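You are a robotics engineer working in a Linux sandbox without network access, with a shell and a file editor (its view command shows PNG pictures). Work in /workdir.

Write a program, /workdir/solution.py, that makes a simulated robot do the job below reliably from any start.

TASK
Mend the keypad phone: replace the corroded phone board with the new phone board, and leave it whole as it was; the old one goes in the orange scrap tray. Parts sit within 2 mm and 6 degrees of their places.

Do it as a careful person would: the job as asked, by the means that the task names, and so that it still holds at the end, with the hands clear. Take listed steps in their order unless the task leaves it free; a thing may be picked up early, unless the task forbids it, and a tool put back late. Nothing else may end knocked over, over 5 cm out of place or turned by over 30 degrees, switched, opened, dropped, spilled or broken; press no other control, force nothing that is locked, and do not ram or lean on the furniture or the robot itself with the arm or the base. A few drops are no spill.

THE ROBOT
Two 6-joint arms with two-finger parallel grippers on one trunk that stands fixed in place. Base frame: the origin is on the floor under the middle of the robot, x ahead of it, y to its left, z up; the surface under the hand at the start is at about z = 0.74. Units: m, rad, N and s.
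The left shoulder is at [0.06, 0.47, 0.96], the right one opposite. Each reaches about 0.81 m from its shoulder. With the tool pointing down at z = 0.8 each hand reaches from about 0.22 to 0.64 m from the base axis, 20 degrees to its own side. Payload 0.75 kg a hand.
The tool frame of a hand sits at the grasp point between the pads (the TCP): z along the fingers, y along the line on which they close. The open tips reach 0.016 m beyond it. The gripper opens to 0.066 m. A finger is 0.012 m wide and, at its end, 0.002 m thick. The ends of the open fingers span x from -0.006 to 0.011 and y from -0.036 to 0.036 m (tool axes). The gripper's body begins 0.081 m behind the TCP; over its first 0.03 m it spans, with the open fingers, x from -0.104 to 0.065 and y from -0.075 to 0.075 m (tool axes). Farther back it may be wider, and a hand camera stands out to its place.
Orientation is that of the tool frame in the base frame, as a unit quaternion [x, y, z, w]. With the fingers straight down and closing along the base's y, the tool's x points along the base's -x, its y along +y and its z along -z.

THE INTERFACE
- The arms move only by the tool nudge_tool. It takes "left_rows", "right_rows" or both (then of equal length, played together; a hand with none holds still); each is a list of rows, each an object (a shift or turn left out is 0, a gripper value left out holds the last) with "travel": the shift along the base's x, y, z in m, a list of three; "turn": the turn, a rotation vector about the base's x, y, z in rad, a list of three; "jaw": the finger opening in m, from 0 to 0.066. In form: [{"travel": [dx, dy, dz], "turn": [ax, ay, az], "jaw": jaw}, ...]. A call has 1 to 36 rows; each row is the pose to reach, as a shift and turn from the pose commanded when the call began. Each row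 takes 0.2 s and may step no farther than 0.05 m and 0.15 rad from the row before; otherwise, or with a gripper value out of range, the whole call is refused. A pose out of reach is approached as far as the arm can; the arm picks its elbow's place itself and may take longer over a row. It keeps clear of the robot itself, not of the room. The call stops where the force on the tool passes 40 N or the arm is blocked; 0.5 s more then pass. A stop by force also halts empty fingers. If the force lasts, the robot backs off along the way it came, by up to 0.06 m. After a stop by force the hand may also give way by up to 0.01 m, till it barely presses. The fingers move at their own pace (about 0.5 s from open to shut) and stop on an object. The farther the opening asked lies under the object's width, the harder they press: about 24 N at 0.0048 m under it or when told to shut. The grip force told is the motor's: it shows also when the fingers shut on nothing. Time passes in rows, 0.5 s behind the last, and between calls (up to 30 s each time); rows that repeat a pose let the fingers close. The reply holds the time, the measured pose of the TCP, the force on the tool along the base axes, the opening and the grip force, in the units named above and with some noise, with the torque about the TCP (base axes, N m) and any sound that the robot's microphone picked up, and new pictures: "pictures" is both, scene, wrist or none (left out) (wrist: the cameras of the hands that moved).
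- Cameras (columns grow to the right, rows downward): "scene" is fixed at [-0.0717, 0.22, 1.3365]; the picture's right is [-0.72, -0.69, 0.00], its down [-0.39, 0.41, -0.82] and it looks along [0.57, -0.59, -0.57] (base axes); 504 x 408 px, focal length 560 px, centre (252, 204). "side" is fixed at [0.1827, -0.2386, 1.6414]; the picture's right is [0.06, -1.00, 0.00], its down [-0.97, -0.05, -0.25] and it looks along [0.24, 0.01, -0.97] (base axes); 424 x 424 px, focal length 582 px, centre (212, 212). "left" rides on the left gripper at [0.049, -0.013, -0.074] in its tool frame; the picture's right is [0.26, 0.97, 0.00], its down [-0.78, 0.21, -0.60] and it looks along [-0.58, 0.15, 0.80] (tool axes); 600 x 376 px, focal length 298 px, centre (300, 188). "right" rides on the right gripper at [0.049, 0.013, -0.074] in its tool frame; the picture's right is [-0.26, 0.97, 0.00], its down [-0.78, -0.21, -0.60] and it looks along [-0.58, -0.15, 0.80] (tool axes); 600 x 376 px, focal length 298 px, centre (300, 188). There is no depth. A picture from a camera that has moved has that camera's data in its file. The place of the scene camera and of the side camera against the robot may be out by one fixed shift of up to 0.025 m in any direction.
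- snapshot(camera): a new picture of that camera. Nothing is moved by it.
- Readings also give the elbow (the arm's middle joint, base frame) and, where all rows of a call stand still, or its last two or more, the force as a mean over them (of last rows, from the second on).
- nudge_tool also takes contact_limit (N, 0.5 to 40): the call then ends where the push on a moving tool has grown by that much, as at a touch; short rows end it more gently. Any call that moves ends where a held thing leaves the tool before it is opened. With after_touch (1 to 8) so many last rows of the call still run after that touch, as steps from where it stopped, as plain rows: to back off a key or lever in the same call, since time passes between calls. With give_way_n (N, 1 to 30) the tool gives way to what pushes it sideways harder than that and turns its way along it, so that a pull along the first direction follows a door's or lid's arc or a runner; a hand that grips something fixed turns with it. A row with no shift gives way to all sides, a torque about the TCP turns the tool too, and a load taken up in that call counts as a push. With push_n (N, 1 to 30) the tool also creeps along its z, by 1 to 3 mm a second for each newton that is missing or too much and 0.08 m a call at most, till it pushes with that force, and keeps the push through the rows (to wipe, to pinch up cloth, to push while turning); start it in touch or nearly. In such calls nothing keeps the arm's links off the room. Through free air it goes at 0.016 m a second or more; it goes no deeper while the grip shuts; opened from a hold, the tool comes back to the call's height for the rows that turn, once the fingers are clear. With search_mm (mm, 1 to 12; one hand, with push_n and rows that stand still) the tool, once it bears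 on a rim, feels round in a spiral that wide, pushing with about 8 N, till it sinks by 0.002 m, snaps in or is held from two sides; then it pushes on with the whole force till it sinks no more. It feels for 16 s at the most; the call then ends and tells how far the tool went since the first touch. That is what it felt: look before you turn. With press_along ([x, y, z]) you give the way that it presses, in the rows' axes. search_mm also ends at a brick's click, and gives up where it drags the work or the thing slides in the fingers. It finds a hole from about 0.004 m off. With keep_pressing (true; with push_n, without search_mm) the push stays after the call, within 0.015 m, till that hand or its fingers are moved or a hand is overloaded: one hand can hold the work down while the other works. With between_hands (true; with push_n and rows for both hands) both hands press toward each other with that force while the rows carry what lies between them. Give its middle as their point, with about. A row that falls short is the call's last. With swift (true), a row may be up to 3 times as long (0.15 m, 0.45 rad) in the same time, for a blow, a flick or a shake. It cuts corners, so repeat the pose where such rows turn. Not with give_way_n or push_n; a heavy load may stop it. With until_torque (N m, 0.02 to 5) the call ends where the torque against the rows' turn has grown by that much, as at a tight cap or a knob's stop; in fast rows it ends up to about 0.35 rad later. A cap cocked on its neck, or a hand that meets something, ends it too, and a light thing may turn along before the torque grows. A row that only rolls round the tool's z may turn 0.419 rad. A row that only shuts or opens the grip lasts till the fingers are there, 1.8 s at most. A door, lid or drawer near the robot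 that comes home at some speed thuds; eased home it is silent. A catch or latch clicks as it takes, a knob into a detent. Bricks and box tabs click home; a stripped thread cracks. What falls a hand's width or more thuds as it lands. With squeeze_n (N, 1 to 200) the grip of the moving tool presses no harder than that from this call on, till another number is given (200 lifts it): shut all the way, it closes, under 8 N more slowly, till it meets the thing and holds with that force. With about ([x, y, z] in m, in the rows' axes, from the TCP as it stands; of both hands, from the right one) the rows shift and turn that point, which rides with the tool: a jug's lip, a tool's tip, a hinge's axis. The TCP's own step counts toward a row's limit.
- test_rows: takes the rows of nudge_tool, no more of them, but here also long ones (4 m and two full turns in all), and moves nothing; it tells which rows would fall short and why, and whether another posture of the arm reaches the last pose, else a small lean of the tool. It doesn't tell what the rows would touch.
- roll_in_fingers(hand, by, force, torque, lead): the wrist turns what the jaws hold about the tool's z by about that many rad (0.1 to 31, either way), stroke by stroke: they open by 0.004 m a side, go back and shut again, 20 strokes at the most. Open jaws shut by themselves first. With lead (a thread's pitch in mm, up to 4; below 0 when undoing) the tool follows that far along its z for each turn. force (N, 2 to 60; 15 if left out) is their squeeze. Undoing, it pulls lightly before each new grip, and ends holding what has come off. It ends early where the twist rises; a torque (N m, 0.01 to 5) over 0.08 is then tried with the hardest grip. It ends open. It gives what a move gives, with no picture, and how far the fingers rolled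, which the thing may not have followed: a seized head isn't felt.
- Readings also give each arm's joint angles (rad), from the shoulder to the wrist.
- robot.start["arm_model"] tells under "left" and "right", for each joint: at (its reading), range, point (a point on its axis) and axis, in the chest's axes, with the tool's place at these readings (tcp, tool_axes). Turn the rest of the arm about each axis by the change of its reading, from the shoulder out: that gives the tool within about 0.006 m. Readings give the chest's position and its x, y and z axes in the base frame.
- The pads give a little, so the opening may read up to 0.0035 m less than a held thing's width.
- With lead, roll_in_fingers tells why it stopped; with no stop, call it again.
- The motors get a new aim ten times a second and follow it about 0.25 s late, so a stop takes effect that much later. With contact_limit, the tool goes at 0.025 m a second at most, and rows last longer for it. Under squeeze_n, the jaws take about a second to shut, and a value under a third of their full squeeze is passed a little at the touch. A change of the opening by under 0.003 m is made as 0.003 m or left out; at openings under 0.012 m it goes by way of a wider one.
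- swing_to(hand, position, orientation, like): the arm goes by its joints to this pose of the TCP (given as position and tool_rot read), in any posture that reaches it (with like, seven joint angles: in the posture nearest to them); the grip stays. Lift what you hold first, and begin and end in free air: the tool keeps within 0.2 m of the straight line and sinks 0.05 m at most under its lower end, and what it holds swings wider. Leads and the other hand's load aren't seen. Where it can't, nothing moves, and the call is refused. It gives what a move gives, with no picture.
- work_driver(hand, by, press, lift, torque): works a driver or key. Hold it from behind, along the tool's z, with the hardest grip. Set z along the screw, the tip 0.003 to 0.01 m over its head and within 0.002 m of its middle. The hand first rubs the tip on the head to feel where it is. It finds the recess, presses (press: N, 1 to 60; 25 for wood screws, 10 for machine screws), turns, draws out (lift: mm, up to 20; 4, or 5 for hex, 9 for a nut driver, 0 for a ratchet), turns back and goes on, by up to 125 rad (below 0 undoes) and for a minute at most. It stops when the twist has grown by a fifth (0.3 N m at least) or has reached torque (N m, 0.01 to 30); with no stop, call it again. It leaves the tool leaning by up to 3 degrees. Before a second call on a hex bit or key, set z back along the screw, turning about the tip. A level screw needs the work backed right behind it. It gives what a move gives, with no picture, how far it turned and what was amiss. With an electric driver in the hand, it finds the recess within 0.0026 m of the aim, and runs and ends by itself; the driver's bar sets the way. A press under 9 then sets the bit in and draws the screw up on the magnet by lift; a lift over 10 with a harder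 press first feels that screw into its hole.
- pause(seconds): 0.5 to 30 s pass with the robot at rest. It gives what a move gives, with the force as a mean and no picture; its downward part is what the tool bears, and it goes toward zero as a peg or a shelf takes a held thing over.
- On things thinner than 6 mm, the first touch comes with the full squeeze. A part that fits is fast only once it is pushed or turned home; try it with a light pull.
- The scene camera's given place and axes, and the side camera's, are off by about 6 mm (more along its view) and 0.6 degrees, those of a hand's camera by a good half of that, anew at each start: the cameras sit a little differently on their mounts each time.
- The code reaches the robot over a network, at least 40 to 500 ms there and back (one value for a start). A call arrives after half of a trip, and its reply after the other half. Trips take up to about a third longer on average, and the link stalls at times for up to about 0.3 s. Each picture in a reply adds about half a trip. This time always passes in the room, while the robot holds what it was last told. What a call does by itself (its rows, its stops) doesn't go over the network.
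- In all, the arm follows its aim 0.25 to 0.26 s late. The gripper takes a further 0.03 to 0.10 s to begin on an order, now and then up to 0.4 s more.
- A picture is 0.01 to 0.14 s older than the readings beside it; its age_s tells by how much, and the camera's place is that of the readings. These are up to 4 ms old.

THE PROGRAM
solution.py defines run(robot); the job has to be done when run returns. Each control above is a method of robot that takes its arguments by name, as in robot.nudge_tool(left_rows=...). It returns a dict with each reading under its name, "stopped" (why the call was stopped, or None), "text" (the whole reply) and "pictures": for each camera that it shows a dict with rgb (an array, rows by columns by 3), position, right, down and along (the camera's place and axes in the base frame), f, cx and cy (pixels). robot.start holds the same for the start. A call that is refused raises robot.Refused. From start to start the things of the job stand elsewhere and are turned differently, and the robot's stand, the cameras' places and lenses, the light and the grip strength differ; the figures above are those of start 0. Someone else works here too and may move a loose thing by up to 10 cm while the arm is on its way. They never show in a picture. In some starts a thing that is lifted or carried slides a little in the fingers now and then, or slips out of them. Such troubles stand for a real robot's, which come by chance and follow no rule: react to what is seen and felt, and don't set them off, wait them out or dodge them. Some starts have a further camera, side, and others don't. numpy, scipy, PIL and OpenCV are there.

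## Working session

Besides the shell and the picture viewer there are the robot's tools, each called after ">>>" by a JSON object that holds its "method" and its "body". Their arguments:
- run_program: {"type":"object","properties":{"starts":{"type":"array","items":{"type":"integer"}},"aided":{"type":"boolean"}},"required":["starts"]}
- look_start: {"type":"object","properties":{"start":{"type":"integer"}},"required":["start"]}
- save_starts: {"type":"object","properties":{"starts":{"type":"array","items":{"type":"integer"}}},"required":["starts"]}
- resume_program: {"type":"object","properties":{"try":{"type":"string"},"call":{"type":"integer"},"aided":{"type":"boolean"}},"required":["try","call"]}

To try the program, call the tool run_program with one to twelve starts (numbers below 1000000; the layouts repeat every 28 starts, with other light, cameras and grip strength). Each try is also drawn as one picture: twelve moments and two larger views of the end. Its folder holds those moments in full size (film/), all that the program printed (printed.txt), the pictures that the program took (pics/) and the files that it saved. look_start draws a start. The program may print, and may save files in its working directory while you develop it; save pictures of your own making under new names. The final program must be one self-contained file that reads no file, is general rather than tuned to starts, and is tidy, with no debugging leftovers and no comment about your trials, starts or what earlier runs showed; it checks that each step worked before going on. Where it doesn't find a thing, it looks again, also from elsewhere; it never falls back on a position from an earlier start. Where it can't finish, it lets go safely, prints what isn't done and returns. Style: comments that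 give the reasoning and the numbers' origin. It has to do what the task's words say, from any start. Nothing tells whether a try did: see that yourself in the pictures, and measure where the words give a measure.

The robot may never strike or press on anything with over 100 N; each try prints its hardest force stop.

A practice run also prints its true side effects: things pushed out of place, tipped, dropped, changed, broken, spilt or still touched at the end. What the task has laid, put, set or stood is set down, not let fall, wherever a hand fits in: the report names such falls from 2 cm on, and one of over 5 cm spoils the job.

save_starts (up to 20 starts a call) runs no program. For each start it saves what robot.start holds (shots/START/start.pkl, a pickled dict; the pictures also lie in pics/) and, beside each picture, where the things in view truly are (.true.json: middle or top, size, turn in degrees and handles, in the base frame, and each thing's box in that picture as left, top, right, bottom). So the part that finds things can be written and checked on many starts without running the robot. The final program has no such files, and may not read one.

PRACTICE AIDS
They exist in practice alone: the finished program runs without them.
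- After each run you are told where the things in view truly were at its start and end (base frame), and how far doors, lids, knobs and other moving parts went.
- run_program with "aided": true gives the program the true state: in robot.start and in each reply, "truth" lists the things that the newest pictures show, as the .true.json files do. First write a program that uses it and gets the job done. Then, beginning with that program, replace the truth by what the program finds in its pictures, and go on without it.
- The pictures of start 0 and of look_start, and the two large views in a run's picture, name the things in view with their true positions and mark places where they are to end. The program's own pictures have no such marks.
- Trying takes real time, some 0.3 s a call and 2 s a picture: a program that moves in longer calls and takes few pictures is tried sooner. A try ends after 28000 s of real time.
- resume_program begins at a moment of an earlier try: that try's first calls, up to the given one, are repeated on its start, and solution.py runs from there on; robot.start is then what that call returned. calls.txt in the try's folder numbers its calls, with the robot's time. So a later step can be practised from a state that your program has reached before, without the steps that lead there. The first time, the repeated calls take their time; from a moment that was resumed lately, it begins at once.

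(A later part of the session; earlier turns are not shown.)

```bash
cd /workdir && cat src/bench.py && cat src/models.py
```

```text
# ---------------------------------------------------------------- seeing
TABLE = 0.74


def uncovered(edges, eye, blocks):
    """The model points that none of these upright blocks hides from the eye."""
    sight = eye - edges[:, PLACE]
    keep = np.ones(len(edges), bool)
    for corners in blocks:
        low, high = corners.min(0), corners.max(0)
        for z in (low[2], high[2]):
            rise = (z - edges[:, 2]).clip(0)[:, None]
            crossing = edges[:, :2] + sight[:, :2] * rise / sight[:, 2:]
            inside = np.all((crossing > low[:2] - 0.5 * MM) & (crossing < high[:2] + 0.5 * MM), 1)
            keep &= ~(inside & (edges[:, 2] < high[2] - 0.1 * MM))
    return edges[keep]


class Eyes:
    """Measures the things with the wrist camera.

    The readings are off by some mm and degrees, but steadily so around any one
    posture. So each thing is measured anew, against the hand, before it is used.
    """

    def __init__(self, robot):
        self.robot, self.arm = robot, Arm(robot)
        self.hand_cam = HAND_CAM
        self.gain = None
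        self.view = None
        self.held, self.hand_part = None, None

    def camera(self):
        return self.arm.hand() @ self.hand_cam

    def look(self):
        """A new picture, with the fingers and their load masked and the table's grey made 140."""
        self.view = view = View(self.robot.snapshot(camera="right")["pictures"]["right"])
        for side in (1, -1):
            corners = finger_corners(self.arm.width(), side)
            view.hidden |= view.outline(carry(inv(self.hand_cam), corners))
        if self.gain is None:
            self.gain = 140 / np.median(view.rgb[view.hidden == 0], axis=0)
        view.rgb *= self.gain
        if self.held:
            self.check_hold()

    def measure_mount(self):
        """Fit the outlines of the fingers, which tell the camera's place on the hand."""
        bare = copy.copy(self.view)
        bare.hidden = np.zeros_like(bare.hidden)
        return bare.fit(finger_edges(self.arm.width()), inv(HAND_CAM), spread(3, 3.5, 0.25, 0.25),
                        reaches=(25, 16, 10, 6, 3, 2, 2))

    def accepts(self, thing, fit, span):
        """A wide search meets more chance likenesses, so it asks for more."""
        if fit.hits < 25 or fit.share < max(thing.least_share, 0.76 * (span > 0.05)):
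            return False
        if not thing.tint:
            return True
        points, test = thing.tint
        pixels = self.view.project(carry(fit.pose, points))
        pixels = pixels[self.view.shows(pixels)]
        return len(pixels) < 40 or test(self.view.sample(pixels[None])[0])

    def match(self, thing, edges, guess, doubt, span=0.0, turn=0.0):
        """The best fit of a model near a guess, or within span and turn of it, if any."""
        view, cam_guess = self.view, inv(self.camera()) @ guess
        doubt = np.minimum(doubt, thing.most_doubt)
        fits = [view.fit(edges, cam_guess, doubt, reaches=(6, 4, 3, 2, 2))]
        if span:
            pixel = np.linalg.norm(cam_guess[:3, 3]) / view.f
            starts = view.search(edges, cam_guess, span, turn, max(1.5 * pixel, span / 130))
            fits += [view.fit(edges, start, doubt) for start in starts]
        fits = [fit for fit in fits if self.accepts(thing, fit, span)]
        return max(fits, key=lambda fit: fit.hits * fit.share, default=None)

    def edges_of(self, thing, without=()):
        """What shows of a thing and of the parts on it; those named in without only hide."""
        eye = (inv(thing.pose) @ self.camera())[:3, 3]
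        layers = [(thing, np.eye(4)), *thing.load.items()]
        blocks = [carry(spot, layer.corners) for layer, spot in layers]
        return np.vstack([uncovered(moved(layer.edges, spot), eye, blocks[k + 1:])
                          for k, (layer, spot) in enumerate(layers) if layer not in without])

    def measure(self, thing, doubt, span=0.0, turn=0.0, without=()):
        """Update a thing's pose from the newest picture; tells whether it was seen."""
        fit = self.match(thing, self.edges_of(thing, without), thing.pose, doubt, span, turn)
        if fit:
            thing.pose = self.camera() @ fit.pose
        return fit is not None

    def level_by(self, thing):
        """What stands level shows how the hand truly leans."""
        seen = inv(self.camera()) @ thing.pose
        self.arm.correct(np.cross(thing.pose[:3, 2], (0, 0, 1)))
        thing.pose = self.camera() @ seen

    def grips(self, part):
        """The pads give by about 0.8 mm; on anything else the jaws stop farther off."""
        return -2.5 * MM < self.arm.width() - part.width < 1.2 * MM

    def check_hold(self):
        """Measure how the held part lies in the fingers, and mask it in the view."""
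        part, view = self.held, self.view
        if not self.grips(part):
            raise Mishap(f"the {part.name} is not between the fingers")
        guess = self.arm.hand() @ self.hand_part
        fit = self.match(part, part.edges, guess, spread(1, 0.5, 1, 1))
        if not fit or fit.share < 0.8:
            fit = self.match(part, part.edges, guess, spread(3, 3, 6, 3), 15 * MM, 6 * DEG)
        if not fit:
            raise Mishap(f"the {part.name} is not seen in the fingers")
        self.hand_part = self.hand_cam @ fit.pose
        part.pose = self.arm.hand() @ self.hand_part
        mask = view.outline(carry(fit.pose, part.corners), margin=2)
        for window in part.windows:
            upper, lower = (view.outline(carry(fit.pose, window[k::2]), 0) for k in (0, 1))
            mask &= 1 - cv2.erode(upper & lower, np.ones((5, 5)))
        view.hidden |= mask


# ---------------------------------------------------------------- the things
# All measures are in mm and come from fitting each model to a dozen wrist
# pictures from different sides. The parts are drawn where they sit in the
# phone: x from the middle of the back shell toward the earpiece, z from the table.

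# The wrist camera in the hand frame; its true place is measured at each start.
HAND_CAM = pose((-0.04516, 0.01296, 0.0906), (2.0492, 1.5777, 0.5222))


def finger_edges(opening):
    """The end and the two slanting outlines of each finger, in the hand frame."""
    edges = []
    for side in (1, -1):
        y = side * opening / MM / 2
        far, up_far = np.array([4.75, y, 0]), np.array([3.43, side * 0.91, 10])
        near, up_near = np.array([-5.07, y + side * 2.07, 0]), np.array([-2.1, side * 4.1, 10])
        edges += [slanted((-3.75, y, 0), (3.75, y, 0), (0, -side, -1), DARK, 10),
                  slanted(far + 0.1 * up_far, far + 2 * up_far, (1, 0, -0.3), DARK, 20),
                  slanted(near + 0.1 * up_near, near + 2 * up_near, (-1, 0, -0.3), DARK, 20)]
    return np.vstack(edges)


def finger_corners(opening, side):
    """Points whose hull covers one finger in the wrist picture."""
    y = opening / MM / 2
    corners = [(-4.75, y, 0), (4.75, y, 0), (-5.07, y + 2.1, 0), (4.75, y + 2.1, 0),
               (-16.6, y + 24.6, 55), (23.6, y + 5, 55), (-16.6, y + 3, 55),
               (23.6, y + 60, 55), (-16.6, y + 60, 62)]
    return np.array(corners) * (MM, side * MM, MM)


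COVER_WINDOWS = [(7.41, 40.7, 16.25), (-51.32, -10.32, 18.43)]  # from x, to x, half width


def cover_edges():
    edges = [box(-59.46, 59.46, -25.82, 25.82, 45.75, RED, ONLY_FAR, corner=9)]
    for x0, x1, y in COVER_WINDOWS:
        edges.append(box(x0, x1, -y, y, 46.6, RED, ONLY_FAR, corner=1.5, hole=True))
    return np.vstack(edges)


def keypad_edges():
    """Call keys, ring key, key block, mat, the twelve keys and the two pin holes."""
    top = 46.6
    edges = [box(4.2, 6.25, 7.85, 13.85, top, GREEN, step=0.8, corner=0.5),
             box(4.2, 6.25, -13.85, -7.85, top, RED, step=0.8, corner=0.5),
             box(3.07, 13.1, -4.68, 4.68, top, LIGHT, corner=2.7, step=1),
             box(-23.1, 15.4, -17.25, 17.25, 46.1, DARK, 5.1, corner=3),
             box(-25.8, 25.8, -21.46, 21.46, 41.0, EITHER, ONLY_FAR, corner=4, step=2.5)]
    for x in -1.37 - 5.72 * np.arange(4):
        for y in (-10.64, 0, 10.64):
            edges.append(box(x - 2.43, x + 2.43, y - 4.71, y + 4.71, top, LIGHT, corner=1.5, step=3))
    edges += [ring(22.5, y, 1.86, 41.0, EITHER) for y in (-18, 18)]
    return moved(np.vstack(edges), at_mm(-27))


def screen_edges():
    """White frame, black glass, and the orange strip that tells which end is which."""
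    edges = [box(-21, 21, -19, 19, 44.4, LIGHT, ONLY_FAR, corner=1.5),
             box(-15.8, 19.33, -17.3, 17.3, 44.4, DARK, corner=1),
             box(-20.76, -16.6, -11.85, 11.85, 44.4, ORANGE, step=1, sides="NRL")]
    return moved(np.vstack(edges), at_mm(21.8))


def earpiece_edges():
    """Only the dark grille counts: the frame mirrors what is around it."""
    return moved(box(-2.38, 2.38, -5.92, 5.92, 44.6, DARK, corner=0.5, step=0.6), at_mm(49.9))


def board_edges(clean):
    """Outline, pin holes, the guides of the screen and, if clean, the key contacts."""
    top, metal = 39.0, tuple(-c for c in PURPLE)
    outline = box(-54.15, 55.8, -21.5, 21.5, top, PURPLE, 2, corner=5, step=2, sides="NRL")
    edges = [line((55.8, y), (55.8, y + 9), top, PURPLE, 2) for y in (-17, 8)]
    for x in (4.8, 40.2):
        outline = outline[abs(outline[:, 0] / MM - x) > 4.5]
        edges += [line((x - 2.5 * side, 19.45 * side), (x + 2.5 * side, 19.45 * side), top, metal)
                  for side in (1, -1)]
    edges += [box(x, x + 2.2, -10.9, 10.9, 41, metal, 2, sides="NF") for x in (-1.65, 43.35)]
    edges += [ring(-4.5, y, 1.83, top, PURPLE, count=8, hole=True) for y in (-18, 18)]
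    if clean:
        contacts = [(-49.05 + 7.65 * k, y) for k in range(4) for y in (-12.4, 0, 12.4)]
        contacts += [(x, y) for x in (-18.75, -12.3) for y in (-14.45, 14.45)] + [(-15.55, 0)]
        edges += [ring(x, y, 3.02, top, GOLD, count=8) for x, y in contacts]
    return np.vstack([outline, *edges])


def shell_edges():
    """The back shell with its three gold contacts, and the holder's jaws and plate."""
    edges = [box(-59, 59, -25.57, 25.57, 33.04, DARK, ONLY_FAR, corner=10, step=2, sides="RL"),
             box(-69.83, -60, -14.9, 14.9, 31.68, DARK, ONLY_FAR, corner=1, sides="NRL"),
             box(60, 69.83, -14.9, 14.9, 31.68, DARK, ONLY_FAR, corner=1, sides="FRL"),
             box(-83.25, 83.25, -47.29, 47.29, 11.74, EITHER, ONLY_FAR, corner=8, step=2, sides="RL")]
    for y in (-43, 33):
        edges.append(box(-83.25, 83.25, y, y + 10, 11.74, EITHER, ONLY_FAR, 0, 1, sides="NF"))
    for y in (2.96, 7.44, 11.92):
        edges.append(box(-16.03, -11.89, y - 1.05, y + 1.05, 37.38, (0.5, 0.5, 0), 0, 0.5, 1))
    for quadrant in range(4):
        angle = (np.linspace(15, 75, 4) + 90 * quadrant) * DEG
        out = np.c_[np.cos(angle), np.sin(angle)]
        edges.append(edge_rows(np.sign(out) * (51.35, 17.83) + 7.73 * out, out, 32.87, DARK, ONLY_FAR))
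    return np.vstack(edges)


def rest_edges(colour):
    """A strip of 30 x 200 with two rails whose tops are lighter than their sides."""
    edges = [box(-98.85, 98.85, -14.62, 14.62, 6.5, colour, 6.5, corner=4, step=step, sides=sides)
             for sides, step in (("RL", 5), ("NF", 1))]
    for y in (-11.84, 7.11):
        edges.append(box(-97, 97, y, y + 4.73, 12, LIGHT, corner=1, step=5, sides="RL"))
    return np.vstack(edges)


def tray_edges():
    return box(-75, 75, -37.5, 37.5, 21.5, ORANGE, 18.2, corner=9, step=1.5)


def block(x0, x1, y, z0, z1):
    return np.array([(x, side * y, z) for x in (x0, x1) for side in (1, -1) for z in (z0, z1)]) * MM


def patch(x0, x1, y, z):
    """A grid of points on a level face, for sampling its colour."""
    return np.array([(x, w, z) for x in np.linspace(x0, x1, 20) for w in np.linspace(-y, y, 10)]) * MM


def colourless(rgb):
    """The green and the blue rest have the grey one's shape, but over twice this chroma."""
    return np.median(np.ptp(rgb, axis=1) / rgb.max(1).clip(1)) < 0.25


def orange(rgb):
    """Even with a board in it, over a third of the tray's floor shows."""
    return np.mean((rgb[:, 2] < 0.6 * rgb[:, 0]) & (rgb[:, 1] > 1.15 * rgb[:, 2])) > 0.25


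def corroded(rgb):
    """Corrosion is pale green and brown; a sound board is purple, with more blue than green."""
    return np.mean(rgb[:, 1] > rgb[:, 2] + 3) > 0.15


class Thing:
    """Something to be seen. Its own frame lies at origin in the frame it is drawn in.

    tint: points and a test of their colours, for things that share their shape.
    """

    def __init__(self, name, edges, extent, origin=(0, 0, 0), tint=None):
        self.name = name
        self.seat = at_mm(*origin)
        self.edges = moved(edges, inv(self.seat))
        self.corners = carry(inv(self.seat), block(*extent))
        self.bottom, self.top = self.corners[:, 2].min(), self.corners[:, 2].max()
        self.tint = tint and (carry(inv(self.seat), tint[0]), tint[1])
        self.pose = None
        self.most_doubt = np.inf
        self.least_share = 0.66  # right fits agree in 0.8 to 1 of their points, wrong ones in under 0.6
        self.load = {}  # the parts that lie on it, lowest first, and where


class Part(Thing):
    """A part of the phone. Its own frame lies where the finger ends grip it.

    width and squeeze: what the jaws meet (mm) and how hard they hold (N).
    guides: how far above its seat the part meets its pins, tabs or rim (mm).
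    facing: the hand's turn against the part. With half a turn, the 0.104 m of
    the gripper's body point to the robot, clear of the leaflet behind the work.
    """

    def __init__(self, name, edges, extent, grip, width, squeeze, guides, facing, windows=(), tint=None):
        super().__init__(name, edges, extent, grip, tint)
        self.width, self.squeeze, self.guides = width * MM, squeeze, guides * MM
        self.facing = facing
        self.windows = [carry(inv(self.seat), block(*w, extent[4] - 2, extent[4])) for w in windows]
        self.taken_from = None


def make_parts():
    """The old board, the new board, the screen, the earpiece, the keypad and the cover."""
    boards = [Part(name, board_edges(clean), (-54.3, 55.7, 21.5, 36, 41), (-4.5, 0, 36.3), 43, 15, 4.5, math.pi,
                   tint=(patch(6, 38, 14, 39), lambda rgb, clean=clean: corroded(rgb) != clean))
              for name, clean in (("old board", False), ("new board", True))]
    screen = Part("screen", screen_edges(), (0.8, 42.8, 19, 39, 44.4), (21.8, 0, 40.2), 38, 15, 1.5, math.pi)
    earpiece = Part("earpiece", earpiece_edges(), (45.9, 53.9, 8, 39, 44.6), (50.7, 0, 41.8), 16, 10, 2, math.pi)
    # The grille is too small to tell its height and tilt, so these stay as they were known.
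    # Its two long sides alone make 0.75 of its points, and any dark stripe has those.
    earpiece.most_doubt, earpiece.least_share = spread(9, 0.05, 0.1, 9), 0.85
    keypad = Part("keypad", keypad_edges(), (-52.8, -1.2, 21.5, 39, 46.6), (-29, 0, 42.2), 34.8, 15, 3, 0)
    cover = Part("front cover", cover_edges(), (-59.5, 59.5, 25.9, 34.2, 46.6), (0, 0, 39.5), 51.8, 24, 3, 0,
                 COVER_WINDOWS)
    return *boards, screen, earpiece, keypad, cover
```

```bash
cd /workdir && cat src/geom.py
```

```text
import copy
import functools
import math

import cv2
import numpy as np
from scipy import ndimage
from scipy.spatial.transform import Rotation

MM = 0.001
DEG = math.pi / 180


# ---------------------------------------------------------------- frames
# A pose is a 4 x 4 matrix. "a_b" is frame b as seen from frame a.

def pose(shift=(0, 0, 0), turn=(0, 0, 0)):
    """The pose with this origin and this rotation vector."""
    out = np.eye(4)
    out[:3, :3] = Rotation.from_rotvec(turn).as_matrix()
    out[:3, 3] = shift
    return out


def at_mm(x=0.0, y=0.0, z=0.0, yaw=0.0):
    return pose((x * MM, y * MM, z * MM), (0, 0, yaw))


def inv(a_b):
    out = np.eye(4)
    out[:3, :3] = a_b[:3, :3].T
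    out[:3, 3] = -a_b[:3, :3].T @ a_b[:3, 3]
    return out


def carry(a_b, points):
    return np.asarray(points) @ a_b[:3, :3].T + a_b[:3, 3]


def turn_of(a_b):
    return Rotation.from_matrix(a_b[:3, :3]).as_rotvec()


def yaw_of(a_b):
    return math.atan2(a_b[1, 0], a_b[0, 0])


def six(a_b):
    return np.r_[a_b[:3, 3], turn_of(a_b)]


def spread(xy, z, tilt, yaw):
    """Standard deviations of a pose in its own axes, from mm and degrees."""
    return np.array([xy * MM, xy * MM, z * MM, tilt * DEG, tilt * DEG, yaw * DEG])


# ---------------------------------------------------------------- edge models
# Colour weights: the weighted sum of r, g, b is higher inside an outline than
# outside. Differences of channels ignore shadows and glare on grey things.
RED = (1.0, -0.5, -0.5)
PURPLE = (0.3, -1.0, 0.7)
GOLD = (0.6, 0.4, -1.0)
GREEN = (-0.6, 1.0, -0.4)
BLUE = (-1.0, 0.2, 0.8)
ORANGE = (1.0, 0.0, -1.0)
LIGHT = (1 / 3, 1 / 3, 1 / 3)
DARK = (-1 / 3, -1 / 3, -1 / 3)
EITHER = (0.3, 0.4, 0.3)  # for bare metal, which is lighter or darker as the lamp falls

# An edge model is an array with a row for each sample point: place (3),
# outward normal (3), depth of the wall under the edge, colour weights (3),
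# direction of the edge (3).
PLACE, NORMAL, WALL, COLOUR, RUN = slice(0, 3), slice(3, 6), 6, slice(7, 10), slice(10, 13)
ONLY_FAR = -1.0  # as a wall depth: use the edge only where its wall is hidden


def edge_rows(points, normals, z, colour, wall):
    n = len(points)
    normals = np.c_[normals, np.zeros(n)]
    return np.c_[np.asarray(points) * MM, np.full(n, z * MM), normals, np.full(n, wall * MM),
                 np.tile(colour, (n, 1)), np.cross((0, 0, 1), normals)]


def slanted(a, b, outward, colour, count):
    """An edge between two points in space (mm)."""
    a, b = np.array(a, float) * MM, np.array(b, float) * MM
    points = a + np.outer((np.arange(count) + 0.5) / count, b - a)
    rest = np.r_[outward, 0, colour, (b - a) / np.linalg.norm(b - a)]
    return np.c_[points, np.tile(rest, (count, 1))]


def line(a, b, z, colour, wall=0.0, step=1.5):
    """A level edge from a to b (mm), with the coloured side on its left."""
    a, b = np.array(a, float), np.array(b, float)
    length = np.linalg.norm(b - a)
    n = max(2, round(length / step))
    points = a + np.outer((np.arange(n) + 0.5) / n, b - a)
    normal = np.array([b[1] - a[1], a[0] - b[0]]) / length
    return edge_rows(points, np.tile(normal, (n, 1)), z, colour, wall)


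def box(x0, x1, y0, y1, z, colour, wall=0.0, corner=0.7, step=1.5, sides="NRFL", hole=False):
    """The straight sides (Near, Right, Far, Left) of a rectangle or of a hole."""
    c = corner
    ends = {"N": ((x0, y1 - c), (x0, y0 + c)), "R": ((x0 + c, y0), (x1 - c, y0)),
            "F": ((x1, y0 + c), (x1, y1 - c)), "L": ((x1 - c, y1), (x0 + c, y1))}
    order = -1 if hole else 1
    return np.vstack([line(*ends[s][::order], z, colour, wall, step) for s in sides])


def ring(x, y, radius, z, colour, wall=0.0, count=10, hole=False):
    angle = np.arange(count) * 2 * math.pi / count
    out = np.c_[np.cos(angle), np.sin(angle)]
    return edge_rows((x, y) + radius * out, -out if hole else out, z, colour, wall)


def moved(edges, a_b):
    out = edges.copy()
    out[:, PLACE] = carry(a_b, edges[:, PLACE])
    for columns in (NORMAL, RUN):
        out[:, columns] = edges[:, columns] @ a_b[:3, :3].T
    return out


def outlines_from(eye, edges):
    """Where the model's colours end as seen from this point, and which points count."""
    place = edges[:, PLACE].copy()
    sight = eye - place
    facing = np.sum(sight * edges[:, NORMAL], 1) / np.linalg.norm(sight, axis=1)
    # A wall that faces the camera carries the colour down to its foot.
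    place[:, 2] -= np.where(facing > 0, np.maximum(edges[:, WALL], 0), 0)
    return place, (edges[:, WALL] >= 0) | (facing < 0.03)


# ---------------------------------------------------------------- pictures

class View:
    """One picture, and a mask of what the fingers and their load hide in it."""

    def __init__(self, picture):
        self.rgb = np.array(picture["rgb"], np.float32)
        self.f = picture["f"]
        self.centre = np.array([picture["cx"], picture["cy"]])
        self.hidden = np.zeros(self.rgb.shape[:2], np.uint8)

    def project(self, points):
        return self.centre + self.f * points[..., :2] / np.maximum(points[..., 2:], 1e-3)

    def sample(self, pixels, image=None):
        """Values at these places; the middle of the first pixel is (0.5, 0.5)."""
        grid = (pixels - 0.5).astype(np.float32)
        return cv2.remap(self.rgb if image is None else image, grid[..., 0], grid[..., 1],
                         cv2.INTER_LINEAR, borderMode=cv2.BORDER_REPLICATE)

    def shows(self, pixels):
        rows, columns = self.hidden.shape
        u, v = np.floor(pixels).astype(int).T
        inside = (u >= 3) & (u < columns - 3) & (v >= 3) & (v < rows - 3)
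        return inside & (self.hidden[v.clip(0, rows - 1), u.clip(0, columns - 1)] == 0)

    def outline(self, points, margin=3):
        """Mask of the convex hull of points that are given in the camera's frame."""
        mask = np.zeros_like(self.hidden)
        pixels = np.round(self.project(points).clip(-4000, 4000)).astype(np.int32)
        hull = cv2.convexHull(pixels)
        cv2.fillConvexPoly(mask, hull, 1)
        if margin:
            cv2.polylines(mask, [hull], True, 1, 2 * margin)
        return mask

    def from_above(self, cam_plane, half, cell):
        """A square of a plane as seen from above (rows along x), and where it shows."""
        ticks = np.arange(-half, half + 1) * cell
        grid = np.stack([*np.meshgrid(ticks, ticks, indexing="ij"), np.zeros((len(ticks),) * 2)], -1)
        pixels = self.project(carry(cam_plane, grid)).clip(-9, 9999)
        blur = 0.4 * cell * self.f / np.linalg.norm(cam_plane[:3, 3])
        picture = self.sample(pixels, cv2.GaussianBlur(self.rgb, (0, 0), blur))
        return picture, self.shows(pixels.reshape(-1, 2)).reshape(grid.shape[:2])

    def search(self, edges, guess, span, turn, cell, count=4):
        """The best matches of a level model within span and turn of the guess."""
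        level = np.median(edges[:, 2])
        edges = edges[::math.ceil(len(edges) / 160)]
        radius = np.linalg.norm(edges[:, :2], axis=1).max()
        reach, rim = math.ceil(span / cell), math.ceil((radius + 0.03) / cell)
        picture, shown = self.from_above(guess @ pose((0, 0, level)), reach + rim, cell)
        shown = cv2.erode(shown.astype(np.float32), np.ones((3, 3)))

        @functools.cache
        def response(colour, sector):
            """Near 1 by an edge of this colour and direction, near 0 in clutter."""
            signal = picture @ np.array(colour, np.float32)
            dx, dy = (cv2.Sobel(signal, -1, k, 1 - k, scale=-1 / 8) for k in (0, 1))
            cos, sin = math.cos(sector * math.pi / 8), math.sin(sector * math.pi / 8)
            fall = dx * cos + dy * sin
            fall = (abs(fall) if colour == EITHER else fall) - abs(dy * cos - dx * sin)
            edge = cv2.dilate(((fall - 1) / 6).clip(0, 1) * shown, np.ones((3, 3)))
            return (cv2.blur(edge, (3, 3)) - 0.7 * cv2.blur(edge, (17, 17))) * shown

        eye = inv(guess)[:3, 3]
        size = 2 * reach + 1
        best, best_yaw = np.full((size, size), -1.0), np.zeros((size, size))
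        for yaw in np.linspace(-turn, turn, 2 * math.ceil(turn * radius / cell / 2) + 1):
            turned = moved(edges, at_mm(yaw=yaw))
            place, usable = outlines_from(eye, turned)
            # Each point is carried along its line of sight into the rectified plane.
            flat = eye[:2] + (place - eye)[:, :2] * ((eye[2] - level) / (eye[2] - place[:, 2:]))
            corners = rim + np.round(flat / cell).astype(int).clip(-rim, rim)
            sectors = np.round(np.arctan2(turned[:, 4], turned[:, 3]) * 8 / math.pi) % 16
            total, seen = np.zeros((2, size, size), np.float32)
            for k in np.flatnonzero(usable):
                window = tuple(slice(c, c + size) for c in corners[k])
                total += response(tuple(turned[k, COLOUR]), sectors[k])[window]
                seen += shown[window]
            score = total / (0.6 * seen + 0.4 * usable.sum())
            best_yaw[score > best] = yaw
            best = np.maximum(best, score)
        matches = []
        for _ in range(count):
            i, j = np.unravel_index(best.argmax(), best.shape)
            shift = ((i - reach) * cell, (j - reach) * cell, 0)
            matches.append(guess @ pose(shift, (0, 0, best_yaw[i, j])))
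            best[max(i - 4, 0):i + 5, max(j - 4, 0):j + 5] = -1
        return matches

    def find_edges(self, edges, cam_thing, reach):
        """Seek each visible model point along its normal, within reach pixels.

        Gives the indices of the visible points, their places, their normals in
        the picture, the found places along these normals and the contrasts.
        """
        place, usable = outlines_from(inv(cam_thing)[:3, 3], edges)
        in_cam = carry(cam_thing, place)
        pixel = self.project(in_cam)
        index = np.flatnonzero(usable & (in_cam[:, 2] > 0.02) & self.shows(pixel))
        place, pixel, normal3 = place[index], pixel[index], edges[index, NORMAL]
        if len(index) == 0:
            return index, place, pixel, np.zeros(0), np.zeros(0)
        tangent = self.project(carry(cam_thing, place + 1e-4 * edges[index, RUN])) - pixel
        tangent /= np.linalg.norm(tangent, axis=1, keepdims=True)
        normal = tangent[:, ::-1] * (1, -1)
        outward = self.project(carry(cam_thing, place + 1e-4 * normal3)) - pixel
        normal *= np.sign(np.sum(normal * outward, 1, keepdims=True))
        steps = np.arange(-reach - 3, reach + 3.01, 0.5)
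        lines = pixel[:, None] + steps[:, None] * normal[:, None]
        rgb = sum(self.sample(lines + k * tangent[:, None]) for k in (-1, 0, 1)) / 3
        signal = np.einsum("nsc,nc->ns", rgb, edges[index, COLOUR])
        # The fall of the signal per pixel, smoothed over about the lens's blur.
        fall = -2 * ndimage.gaussian_filter1d(signal, 1.4, axis=1, order=1, mode="nearest")
        either = np.all(edges[index, COLOUR] == EITHER, 1)
        fall[either] = abs(fall[either])
        peak = (fall[:, 1:-1] >= fall[:, :-2]) & (fall[:, 1:-1] > fall[:, 2:])
        near = np.exp(-0.5 * (steps[1:-1] / (0.7 * reach)) ** 2) * (abs(steps[1:-1]) <= reach)
        merit = np.sqrt(fall[:, 1:-1].clip(0)) * peak * near
        best = merit.argmax(1) + 1
        rows = np.arange(len(index))
        before, top, after = (fall[rows, best + k] for k in (-1, 0, 1))
        bend = np.minimum(before - 2 * top + after, -1e-6)
        offset = steps[best] + 0.25 * ((before - after) / bend).clip(-1, 1)
        contrast = np.where(merit.max(1) > 0, top, 0)
        return index, place, normal, np.sum(normal * pixel, 1) + offset, contrast

    def fit(self, edges, guess, doubt, reaches=(8, 5, 3, 2, 2)):
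        """Fit a model's pose in the camera's frame; guess and doubt are the prior."""
        cam_thing = guess
        prior = np.diag(1 / doubt ** 2)
        for reach in reaches:
            index, place, normal, found, contrast = self.find_edges(edges, cam_thing, reach)
            if len(index) < 8:
                return Fit(cam_thing, 0, len(index), doubt)
            # Grain gives falls of up to about 1.5 grey levels per pixel.
            trust = ((contrast - 1.5) / 4).clip(0, 1)
            for scale in np.geomspace(reach, max(0.5, reach / 5), 4):
                in_cam = carry(cam_thing, place)
                miss = found - np.sum(normal * self.project(in_cam), 1)
                push = self.f / in_cam[:, 2:] * np.c_[
                    normal, -np.sum(normal * in_cam[:, :2], 1) / in_cam[:, 2]]
                push = push @ cam_thing[:3, :3]
                jacobian = np.c_[push, np.cross(place, push)]
                # Neighbouring points err alike, so each counts as good to 1 pixel.
                weight = trust / (1 + (miss / scale) ** 2) ** 2
                information = jacobian.T @ (weight[:, None] * jacobian) + prior
                pull = jacobian.T @ (weight * miss) - prior @ six(inv(guess) @ cam_thing)
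                step = np.linalg.solve(information, pull)
                cam_thing = cam_thing @ pose(step[:3], step[3:])
        hits = int(np.sum((abs(miss) < 1.0) & (trust > 0.3)))
        return Fit(cam_thing, hits, len(index), np.sqrt(np.diag(np.linalg.inv(information))))


class Fit:
    """A fitted pose, how many of the visible model points agree, and its doubt."""

    def __init__(self, cam_thing, hits, visible, doubt):
        self.pose, self.hits, self.doubt = cam_thing, hits, doubt
        self.share = hits / max(visible, 1)
```

>>> {"method": "run_program", "body": {"starts": [1,2,3,4]}}

```text
start 1: the program ran to its end; ended at 864 s after 579 calls; force stops 2, the hardest at 43 N; side effects: none; picture: runs/022_start1/film.png
truly, at the start (base frame, m): new phone board middle [0.511, -0.149, 0.755], turned -85.0 degrees; small phone screen middle [0.517, -0.245, 0.782], turned -90.0 degrees; black keypad middle [0.468, -0.245, 0.783], turned -90.0 degrees; red front cover middle [0.495, -0.245, 0.78], turned -90.0 degrees; scrap top [0.495, -0.05, 0.744], turned -90.0 degrees; grey parts rest middle [0.48, -0.35, 0.746], turned -90.0 degrees; woofer middle [0.365, 0.105, 0.756], turned -90.0 degrees; phone holder middle [0.495, -0.245, 0.762], turned -90.0 degrees; green parts rest middle [0.48, -0.425, 0.746], turned -90.0 degrees; woofer middle [0.455, 0.105, 0.756], turned -90.0 degrees; blue board rest middle [0.51, -0.149, 0.746], turned -85.0 degrees; orange scrap tray middle [0.495, -0.05, 0.751], turned -90.0 degrees; grey front panel middle [0.455, 0.197, 0.748], turned -90.0 degrees; phone leaflet middle [0.674, -0.244, 0.887], turned -91.0 degrees; tweeter middle [0.54, 0.105, 0.752], turned -90.0 degrees; brown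 speaker cabinet middle [0.455, 0.3, 0.771], turned -90.0 degrees
truly, at the end (base frame, m): new phone board middle [0.497, -0.244, 0.779], turned -90.0 degrees; small phone screen middle [0.518, -0.244, 0.782], turned -90.0 degrees; black keypad middle [0.469, -0.244, 0.783], turned -90.0 degrees; red front cover middle [0.495, -0.245, 0.78], turned -90.0 degrees; corroded phone board middle [0.498, -0.054, 0.747], turned -89.0 degrees; scrap top [0.495, -0.053, 0.744], turned -90.0 degrees; phone holder middle [0.495, -0.245, 0.762], turned -90.0 degrees; grey parts rest middle [0.48, -0.35, 0.746], turned -90.0 degrees; blue board rest middle [0.51, -0.149, 0.746], turned -85.0 degrees; phone leaflet middle [0.674, -0.244, 0.887], turned -91.0 degrees; green parts rest middle [0.48, -0.425, 0.746], turned -90.0 degrees; orange scrap tray middle [0.495, -0.053, 0.751], turned -90.0 degrees; woofer middle [0.365, 0.105, 0.756], turned -90.0 degrees; brown speaker cabinet middle [0.455, 0.3, 0.771], turned -90.0 degrees; grey front panel middle [0.455, 0.197, 0.748], turned -90.0 degrees; woofer middle [0.455, 0.105, 0.756], turned -90.0 degrees
a move was stopped: stopped in row 6 (right hand): the force on the tool passed its limit 
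a move was stopped: stopped in row 3 (right hand): the force on the tool passed its limit 
calls 579 pics 99 660s

start 2: the program ran to its end; ended at 467 s after 382 calls; force stops 0; side effects: none; picture: runs/022_start2/film.png
truly, at the start (base frame, m): new phone board middle [0.442, -0.144, 0.755], turned -87.0 degrees; small phone screen middle [0.467, -0.245, 0.782], turned -90.0 degrees; black keypad middle [0.418, -0.245, 0.783], turned -90.0 degrees; red front cover middle [0.445, -0.245, 0.78], turned -90.0 degrees; scrap top [0.457, -0.056, 0.744], turned -81.0 degrees; woofer middle [0.315, 0.105, 0.756], turned -90.0 degrees; woofer middle [0.405, 0.105, 0.756], turned -90.0 degrees; orange scrap tray middle [0.457, -0.056, 0.751], turned -81.0 degrees; tweeter middle [0.49, 0.105, 0.752], turned -90.0 degrees; grey parts rest middle [0.43, -0.35, 0.746], turned -90.0 degrees; phone holder middle [0.445, -0.245, 0.762], turned -90.0 degrees; grey front panel middle [0.405, 0.197, 0.748], turned -90.0 degrees; green parts rest middle [0.43, -0.425, 0.746], turned -90.0 degrees; blue board rest middle [0.441, -0.144, 0.746], turned -87.0 degrees; phone leaflet middle [0.619, -0.243, 0.887], turned -89.0 degrees; brown speaker cabinet middle [0.405, 0.3, 0.771], turned -90.0 degrees
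truly, at the end (base frame, m): new phone board middle [0.446, -0.245, 0.779], turned -90.0 degrees; small phone screen middle [0.467, -0.245, 0.782], turned -90.0 degrees; black keypad middle [0.417, -0.246, 0.783], turned -90.0 degrees; red front cover middle [0.445, -0.245, 0.78], turned -90.0 degrees; corroded phone board middle [0.462, -0.051, 0.747], turned -80.0 degrees; scrap top [0.458, -0.053, 0.744], turned -80.0 degrees; phone holder middle [0.445, -0.245, 0.762], turned -90.0 degrees; blue board rest middle [0.441, -0.144, 0.746], turned -87.0 degrees; grey parts rest middle [0.43, -0.35, 0.746], turned -90.0 degrees; phone leaflet middle [0.619, -0.243, 0.887], turned -89.0 degrees; green parts rest middle [0.43, -0.425, 0.746], turned -90.0 degrees; orange scrap tray middle [0.458, -0.053, 0.751], turned -80.0 degrees; woofer middle [0.315, 0.105, 0.756], turned -90.0 degrees; brown speaker cabinet middle [0.405, 0.3, 0.771], turned -90.0 degrees; grey front panel middle [0.405, 0.197, 0.748], turned -90.0 degrees; woofer middle [0.405, 0.105, 0.756], turned -90.0 degrees
calls 382 pics 82 355s

start 3: the program ran to its end; ended at 1053 s after 743 calls; force stops 0; side effects: none; picture: runs/022_start3/film.png
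truly, at the start (base frame, m): new phone board middle [0.466, -0.139, 0.755], turned -79.0 degrees; small phone screen middle [0.517, -0.245, 0.782], turned -90.0 degrees; black keypad middle [0.468, -0.245, 0.783], turned -90.0 degrees; red front cover middle [0.495, -0.245, 0.78], turned -90.0 degrees; scrap top [0.495, -0.05, 0.744], turned -90.0 degrees; woofer middle [0.365, 0.105, 0.756], turned -90.0 degrees; woofer middle [0.455, 0.105, 0.756], turned -90.0 degrees; green parts rest middle [0.48, -0.425, 0.746], turned -90.0 degrees; orange scrap tray middle [0.495, -0.05, 0.751], turned -90.0 degrees; grey parts rest middle [0.48, -0.35, 0.746], turned -90.0 degrees; blue board rest middle [0.465, -0.139, 0.746], turned -79.0 degrees; tweeter middle [0.54, 0.105, 0.752], turned -90.0 degrees; grey front panel middle [0.455, 0.197, 0.748], turned -90.0 degrees; phone holder middle [0.495, -0.245, 0.762], turned -90.0 degrees; brown speaker cabinet middle [0.455, 0.3, 0.771], turned -90.0 degrees; phone leaflet middle [0.679, -0.238, 0.887], turned -92.0 degrees
truly, at the end (base frame, m): new phone board middle [0.496, -0.245, 0.779], turned -90.0 degrees; small phone screen middle [0.517, -0.244, 0.782], turned -89.0 degrees; black keypad middle [0.468, -0.245, 0.783], turned -90.0 degrees; red front cover middle [0.495, -0.245, 0.78], turned -90.0 degrees; corroded phone board middle [0.494, -0.055, 0.747], turned -90.0 degrees; scrap top [0.494, -0.054, 0.744], turned -89.0 degrees; phone holder middle [0.495, -0.245, 0.762], turned -90.0 degrees; blue board rest middle [0.465, -0.139, 0.746], turned -79.0 degrees; grey parts rest middle [0.48, -0.35, 0.746], turned -90.0 degrees; phone leaflet middle [0.679, -0.238, 0.887], turned -92.0 degrees;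 green parts rest middle [0.48, -0.425, 0.746], turned -90.0 degrees; orange scrap tray middle [0.494, -0.054, 0.751], turned -89.0 degrees; woofer middle [0.365, 0.105, 0.756], turned -90.0 degrees; brown speaker cabinet middle [0.455, 0.3, 0.771], turned -90.0 degrees; grey front panel middle [0.455, 0.197, 0.748], turned -90.0 degrees; woofer middle [0.455, 0.105, 0.756], turned -90.0 degrees
the new board does not go into its seat
calls 743 pics 145 774s

start 4: the program ran to its end; ended at 529 s after 455 calls; force stops 0; side effects: none; picture: runs/022_start4/film.png
truly, at the start (base frame, m): new phone board middle [0.418, -0.128, 0.755], turned -92.0 degrees; small phone screen middle [0.467, -0.245, 0.782], turned -90.0 degrees; black keypad middle [0.418, -0.245, 0.783], turned -90.0 degrees; red front cover middle [0.445, -0.245, 0.78], turned -90.0 degrees; scrap top [0.445, -0.05, 0.744], turned -90.0 degrees; woofer middle [0.315, 0.105, 0.756], turned -90.0 degrees; woofer middle [0.405, 0.105, 0.756], turned -90.0 degrees; orange scrap tray middle [0.445, -0.05, 0.751], turned -90.0 degrees; grey parts rest middle [0.43, -0.35, 0.746], turned -90.0 degrees; green parts rest middle [0.43, -0.425, 0.746], turned -90.0 degrees; blue board rest middle [0.417, -0.128, 0.746], turned -92.0 degrees; phone holder middle [0.445, -0.245, 0.762], turned -90.0 degrees; tweeter middle [0.49, 0.105, 0.752], turned -90.0 degrees; grey front panel middle [0.405, 0.197, 0.748], turned -90.0 degrees; phone leaflet middle [0.611, -0.217, 0.887], turned -90.0 degrees; brown speaker cabinet middle [0.405, 0.3, 0.771], turned -90.0 degrees
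truly, at the end (base frame, m): new phone board middle [0.447, -0.244, 0.779], turned -89.0 degrees; small phone screen middle [0.467, -0.244, 0.782], turned -89.0 degrees; black keypad middle [0.418, -0.245, 0.783], turned -90.0 degrees; red front cover middle [0.446, -0.244, 0.78], turned -90.0 degrees; corroded phone board middle [0.445, -0.049, 0.747], turned -89.0 degrees; scrap top [0.445, -0.049, 0.744], turned -91.0 degrees; phone holder middle [0.446, -0.244, 0.762], turned -90.0 degrees; grey parts rest middle [0.43, -0.35, 0.746], turned -90.0 degrees; blue board rest middle [0.417, -0.128, 0.746], turned -92.0 degrees; phone leaflet middle [0.611, -0.217, 0.887], turned -90.0 degrees; green parts rest middle [0.43, -0.425, 0.746], turned -90.0 degrees; orange scrap tray middle [0.445, -0.049, 0.751], turned -91.0 degrees; woofer middle [0.315, 0.105, 0.756], turned -90.0 degrees; brown speaker cabinet middle [0.405, 0.3, 0.771], turned -90.0 degrees; grey front panel middle [0.405, 0.197, 0.748], turned -90.0 degrees; woofer middle [0.405, 0.105, 0.756], turned -90.0 degrees
calls 455 pics 82 403s
```

```bash
cd /workdir && for s in 1 2 3 4; do echo == $s; grep -n 'STEP\|!!\|PRINT\|SEATED\|YAW' runs/022_start$s/out.txt | cut -c1-130; done
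```

```text
== 1
7:  YAW 4.43
17:STEP 0 front cover
31:   !! 21 pop None
49:STEP 1 keypad
80:STEP 2 earpiece
119:STEP 3 screen
151:STEP 4 old board
188:STEP 5 new board
228:  SEATED True held -0.15 new board [0.5 0.2 -0.5|0.2 -0.2 -0.1]
237:  SEATED True free -0.13 new board [0.7 0.4 -0.3|0.3 0.1 0.0]
239:STEP 6 screen
275:  SEATED True held -0.01 screen [0.5 -0.3 -0.1|-0.1 0.2 0.3]
284:  SEATED True free -0.22 screen [0.6 -0.4 -0.4|-0.2 0.4 0.1]
286:STEP 7 earpiece
319:  SEATED True held -1.44 earpiece [-0.7 0.0 -1.5|-0.2 0.6 -0.1]
328:  SEATED True free 0.13 screen [0.4 -0.5 -0.2|-0.2 0.6 -0.0]
330:  SEATED True free -0.00 earpiece [0.1 0.0 -0.0|0.0 -0.0 -0.1]
332:STEP 8 keypad
339:  SEATED True free 0.03 screen [-0.2 -0.3 -0.2|0.5 -0.0 -0.2]
341:  SEATED True free -0.00 earpiece [-1.2 0.2 -0.0|-0.0 -0.0 0.0]
377:  SEATED True held 0.81 keypad [-1.0 -0.6 0.5|-0.1 -0.6 -0.0]
386:  SEATED True free -0.05 screen [0.0 0.2 -0.3|0.5 0.1 -0.0]
388:  SEATED True free -0.00 earpiece [-1.3 0.1 -0.0|-0.0 -0.0 -0.0]
390:  SEATED True free 0.19 keypad [-0.6 0.7 -0.2|0.6 0.3 -0.7]
392:STEP 9 front cover
448:   !! 482 None stopped in row 6 (right hand): the force on the tool passed its limit at 43 N (the reading
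449:PRINT c482 a move was stopped: stopped in row 6 (right hand): the force on the tool passed its limit 
483:   !! 513 None stopped in row 3 (right hand): the force on the tool passed its limit at 41 N (the reading
484:PRINT c513 a move was stopped: stopped in row 3 (right hand): the force on the tool passed its limit 
500:  SEATED True free -0.23 screen [1.0 0.4 -0.4|0.3 0.3 0.4]
502:  SEATED True free 0.00 earpiece [-0.6 0.4 -0.0|-0.0 -0.0 0.2]
504:  SEATED True free 0.12 keypad [0.3 0.5 -0.2|0.5 0.5 -0.3]
545:   !! 572 snap None
554:  SEATED True free -0.76 front cover [1.0 -0.3 -1.2|0.5 0.2 -0.3]
556:PRINT c579 calls 579 pics 99 660s
== 2
7:  YAW 7.13
17:STEP 0 front cover
31:   !! 21 pop None
48:STEP 1 keypad
80:STEP 2 earpiece
114:STEP 3 screen
145:STEP 4 old board
180:STEP 5 new board
219:  SEATED False held 4.16 new board [1.0 0.7 3.7|-0.4 0.4 0.1]
224:  SEATED True held 0.68 new board [0.9 0.3 0.4|-0.6 -0.1 -0.0]
233:  SEATED True free 0.27 new board [0.3 0.1 0.1|0.2 -0.1 -0.0]
235:STEP 6 screen
268:  SEATED True held -0.24 screen [-0.1 -0.2 -0.3|0.0 0.3 0.2]
277:  SEATED True free -0.18 screen [-0.0 -0.2 -0.3|0.1 0.3 0.3]
279:STEP 7 earpiece
314:  SEATED True held 0.19 earpiece [0.5 0.1 0.2|-0.1 -0.2 -0.2]
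323:  SEATED True free 0.01 screen [0.1 -0.3 -0.1|0.0 0.2 0.4]
325:  SEATED True free -0.00 earpiece [0.6 -0.1 -0.0|-0.0 -0.0 0.0]
327:STEP 8 keypad
334:  SEATED True free -0.01 screen [-0.4 -0.1 -0.2|0.2 0.2 0.4]
336:  SEATED True free -0.00 earpiece [-0.8 0.1 -0.0|-0.0 0.0 0.3]
367:  SEATED False held 2.90 keypad [-0.6 -0.7 2.8|0.2 0.2 -0.1]
372:  SEATED True held -0.03 keypad [-0.2 -0.4 -0.3|0.6 0.1 -0.2]
381:  SEATED True free 0.14 screen [-0.5 -0.1 -0.0|0.1 0.4 0.4]
383:  SEATED True free -0.00 earpiece [-0.7 0.1 -0.0|-0.0 -0.0 0.3]
385:  SEATED True free 0.95 keypad [-0.6 -0.4 0.6|0.3 0.5 0.0]
387:STEP 9 front cover
423:   !! 375 snap None
432:  SEATED True free -0.27 front cover [0.5 -0.0 -0.8|0.4 0.4 -0.0]
434:PRINT c382 calls 382 pics 82 355s
== 3
16:  YAW -3.62
28:STEP 0 front cover
41:   !! 29 pop None
61:STEP 1 keypad
93:STEP 2 earpiece
124:STEP 3 screen
158:STEP 4 old board
199:STEP 5 new board
246:  SEATED False held 4.25 new board [1.1 1.1 4.0|-0.1 0.2 0.8]
252:  SEATED False held 5.59 new board [0.1 0.4 2.9|-0.5 2.9 0.4]
269:  SEATED False held 4.63 new board [1.5 0.8 4.5|0.4 0.0 0.1]
275:  SEATED False held 8.91 new board [3.9 2.1 4.3|0.5 5.1 0.1]
289:  SEATED False held 6.24 new board [-0.4 0.1 6.2|-0.2 0.0 0.0]
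294:  SEATED False held 6.21 new board [0.5 0.5 5.8|-0.0 -0.4 0.0]
308:  SEATED False held 6.04 new board [1.6 -0.3 5.8|0.1 -0.2 -0.2]
313:  SEATED False held 6.31 new board [4.0 1.5 5.9|0.1 -0.4 0.0]
329:  SEATED False held 5.80 new board [0.3 0.8 5.7|0.1 -0.0 0.1]
334:  SEATED False held 5.47 new board [0.1 3.0 5.2|0.1 0.2 -0.1]
348:  SEATED False held 6.17 new board [0.6 -0.1 6.0|-0.1 0.2 0.1]
353:  SEATED False held 6.40 new board [1.4 1.0 6.1|-0.1 -0.3 0.1]
355:PRINT c345 the new board does not go into its seat
404:  SEATED False held 4.22 new board [1.1 0.9 3.8|0.5 0.3 -0.1]
410:  SEATED False held 3.03 new board [-0.2 0.2 1.0|0.8 2.0 -0.3]
435:  SEATED False held 3.99 new board [0.8 0.8 3.7|0.4 -0.1 0.2]
443:  SEATED True held 2.08 new board [0.6 0.5 1.9|0.5 0.0 0.2]
452:  SEATED True free -0.33 new board [0.1 0.3 -0.6|0.5 0.0 -0.0]
454:STEP 6 screen
490:  SEATED False held 1.57 screen [0.7 0.1 1.2|-0.2 0.7 0.8]
495:  SEATED False held 1.40 screen [0.8 0.2 1.1|0.2 0.6 0.8]
514:  SEATED False held 1.98 screen [1.5 0.9 1.9|-0.1 -0.2 -0.0]
519:  SEATED False held 1.79 screen [1.5 0.8 1.7|0.1 -0.3 -0.0]
535:  SEATED False held 1.78 screen [-0.5 0.4 1.7|-0.1 0.1 -0.2]
540:  SEATED False held 1.25 screen [0.9 1.1 1.1|0.4 -0.0 -0.0]
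559:  SEATED False held 1.55 screen [-0.5 -0.4 1.3|-0.2 0.5 0.3]
564:  SEATED True held 0.99 screen [-0.1 -0.1 0.8|0.3 0.2 0.7]
573:  SEATED True free -0.16 screen [0.4 0.3 -0.3|0.0 0.4 -0.0]
575:STEP 7 earpiece
607:  SEATED True held 0.21 earpiece [-0.8 -1.0 0.1|-0.5 0.4 0.2]
616:  SEATED True free 0.01 screen [0.4 0.2 -0.1|-0.1 0.1 -0.1]
618:  SEATED True free -0.00 earpiece [0.5 -0.1 -0.0|-0.0 -0.0 -0.3]
620:STEP 8 keypad
627:  SEATED True free 0.01 screen [-0.3 0.5 -0.1|0.1 0.3 -0.0]
629:  SEATED True free -0.00 earpiece [-1.0 0.3 -0.0|-0.0 -0.0 -0.0]
667:  SEATED False held 1.79 keypad [0.5 0.6 0.9|0.1 -1.8 -0.2]
672:  SEATED False held 1.86 keypad [0.5 0.6 0.6|0.4 -2.2 -0.2]
694:  SEATED True held -0.04 keypad [-0.4 -0.2 -0.1|-0.0 0.2 0.0]
703:  SEATED True free 0.24 screen [-0.5 0.3 -0.1|0.4 0.5 0.5]
705:  SEATED True free -0.00 earpiece [-1.3 0.4 -0.0|0.0 -0.0 -0.2]
707:  SEATED True free 1.04 keypad [-0.1 0.3 0.6|0.5 0.8 0.1]
709:STEP 9 front cover
760:   !! 736 snap None
769:  SEATED True free -0.73 front cover [1.0 -0.2 -1.3|0.6 0.3 -0.6]
771:PRINT c743 calls 743 pics 145 774s
== 4
7:  YAW -4.87
17:STEP 0 front cover
31:   !! 30 pop None
50:STEP 1 keypad
83:STEP 2 earpiece
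116:STEP 3 screen
150:STEP 4 old board
186:STEP 5 new board
225:  SEATED True held 0.50 new board [-0.3 -1.0 0.3|-0.4 0.1 -0.1]
234:  SEATED True free 0.10 new board [-0.3 -0.5 -0.1|0.3 -0.0 0.1]
236:STEP 6 screen
268:  SEATED True held 0.44 screen [-0.1 -0.3 0.2|0.4 0.5 0.0]
277:  SEATED True free -0.30 screen [0.3 0.0 -0.4|0.3 -0.1 0.3]
279:STEP 7 earpiece
315:  SEATED True held 0.20 earpiece [-0.9 -0.6 0.1|-0.6 0.3 0.2]
324:  SEATED True free -0.03 screen [-0.0 -0.1 -0.1|-0.0 0.2 0.2]
326:  SEATED True free -0.00 earpiece [0.3 -0.2 -0.0|-0.0 -0.0 -0.7]
328:STEP 8 keypad
335:  SEATED True free 0.04 screen [-0.6 0.1 -0.2|0.7 0.1 0.2]
337:  SEATED True free -0.00 earpiece [-1.1 -0.0 -0.0|0.0 -0.0 -0.5]
375:  SEATED True held 0.11 keypad [-1.0 -0.7 -0.1|-0.3 0.3 0.1]
384:  SEATED True free -0.19 screen [-0.2 -0.0 -0.5|0.6 0.2 -0.2]
386:  SEATED True free -0.00 earpiece [-1.0 -0.2 -0.0|0.0 0.0 -0.4]
388:  SEATED True free 0.15 keypad [-0.9 -0.7 -0.3|1.1 0.1 0.2]
390:STEP 9 front cover
431:   !! 448 snap None
440:  SEATED True free -0.27 front cover [0.3 -0.7 -1.2|1.2 0.4 -0.4]
442:PRINT c455 calls 455 pics 82 403s
```

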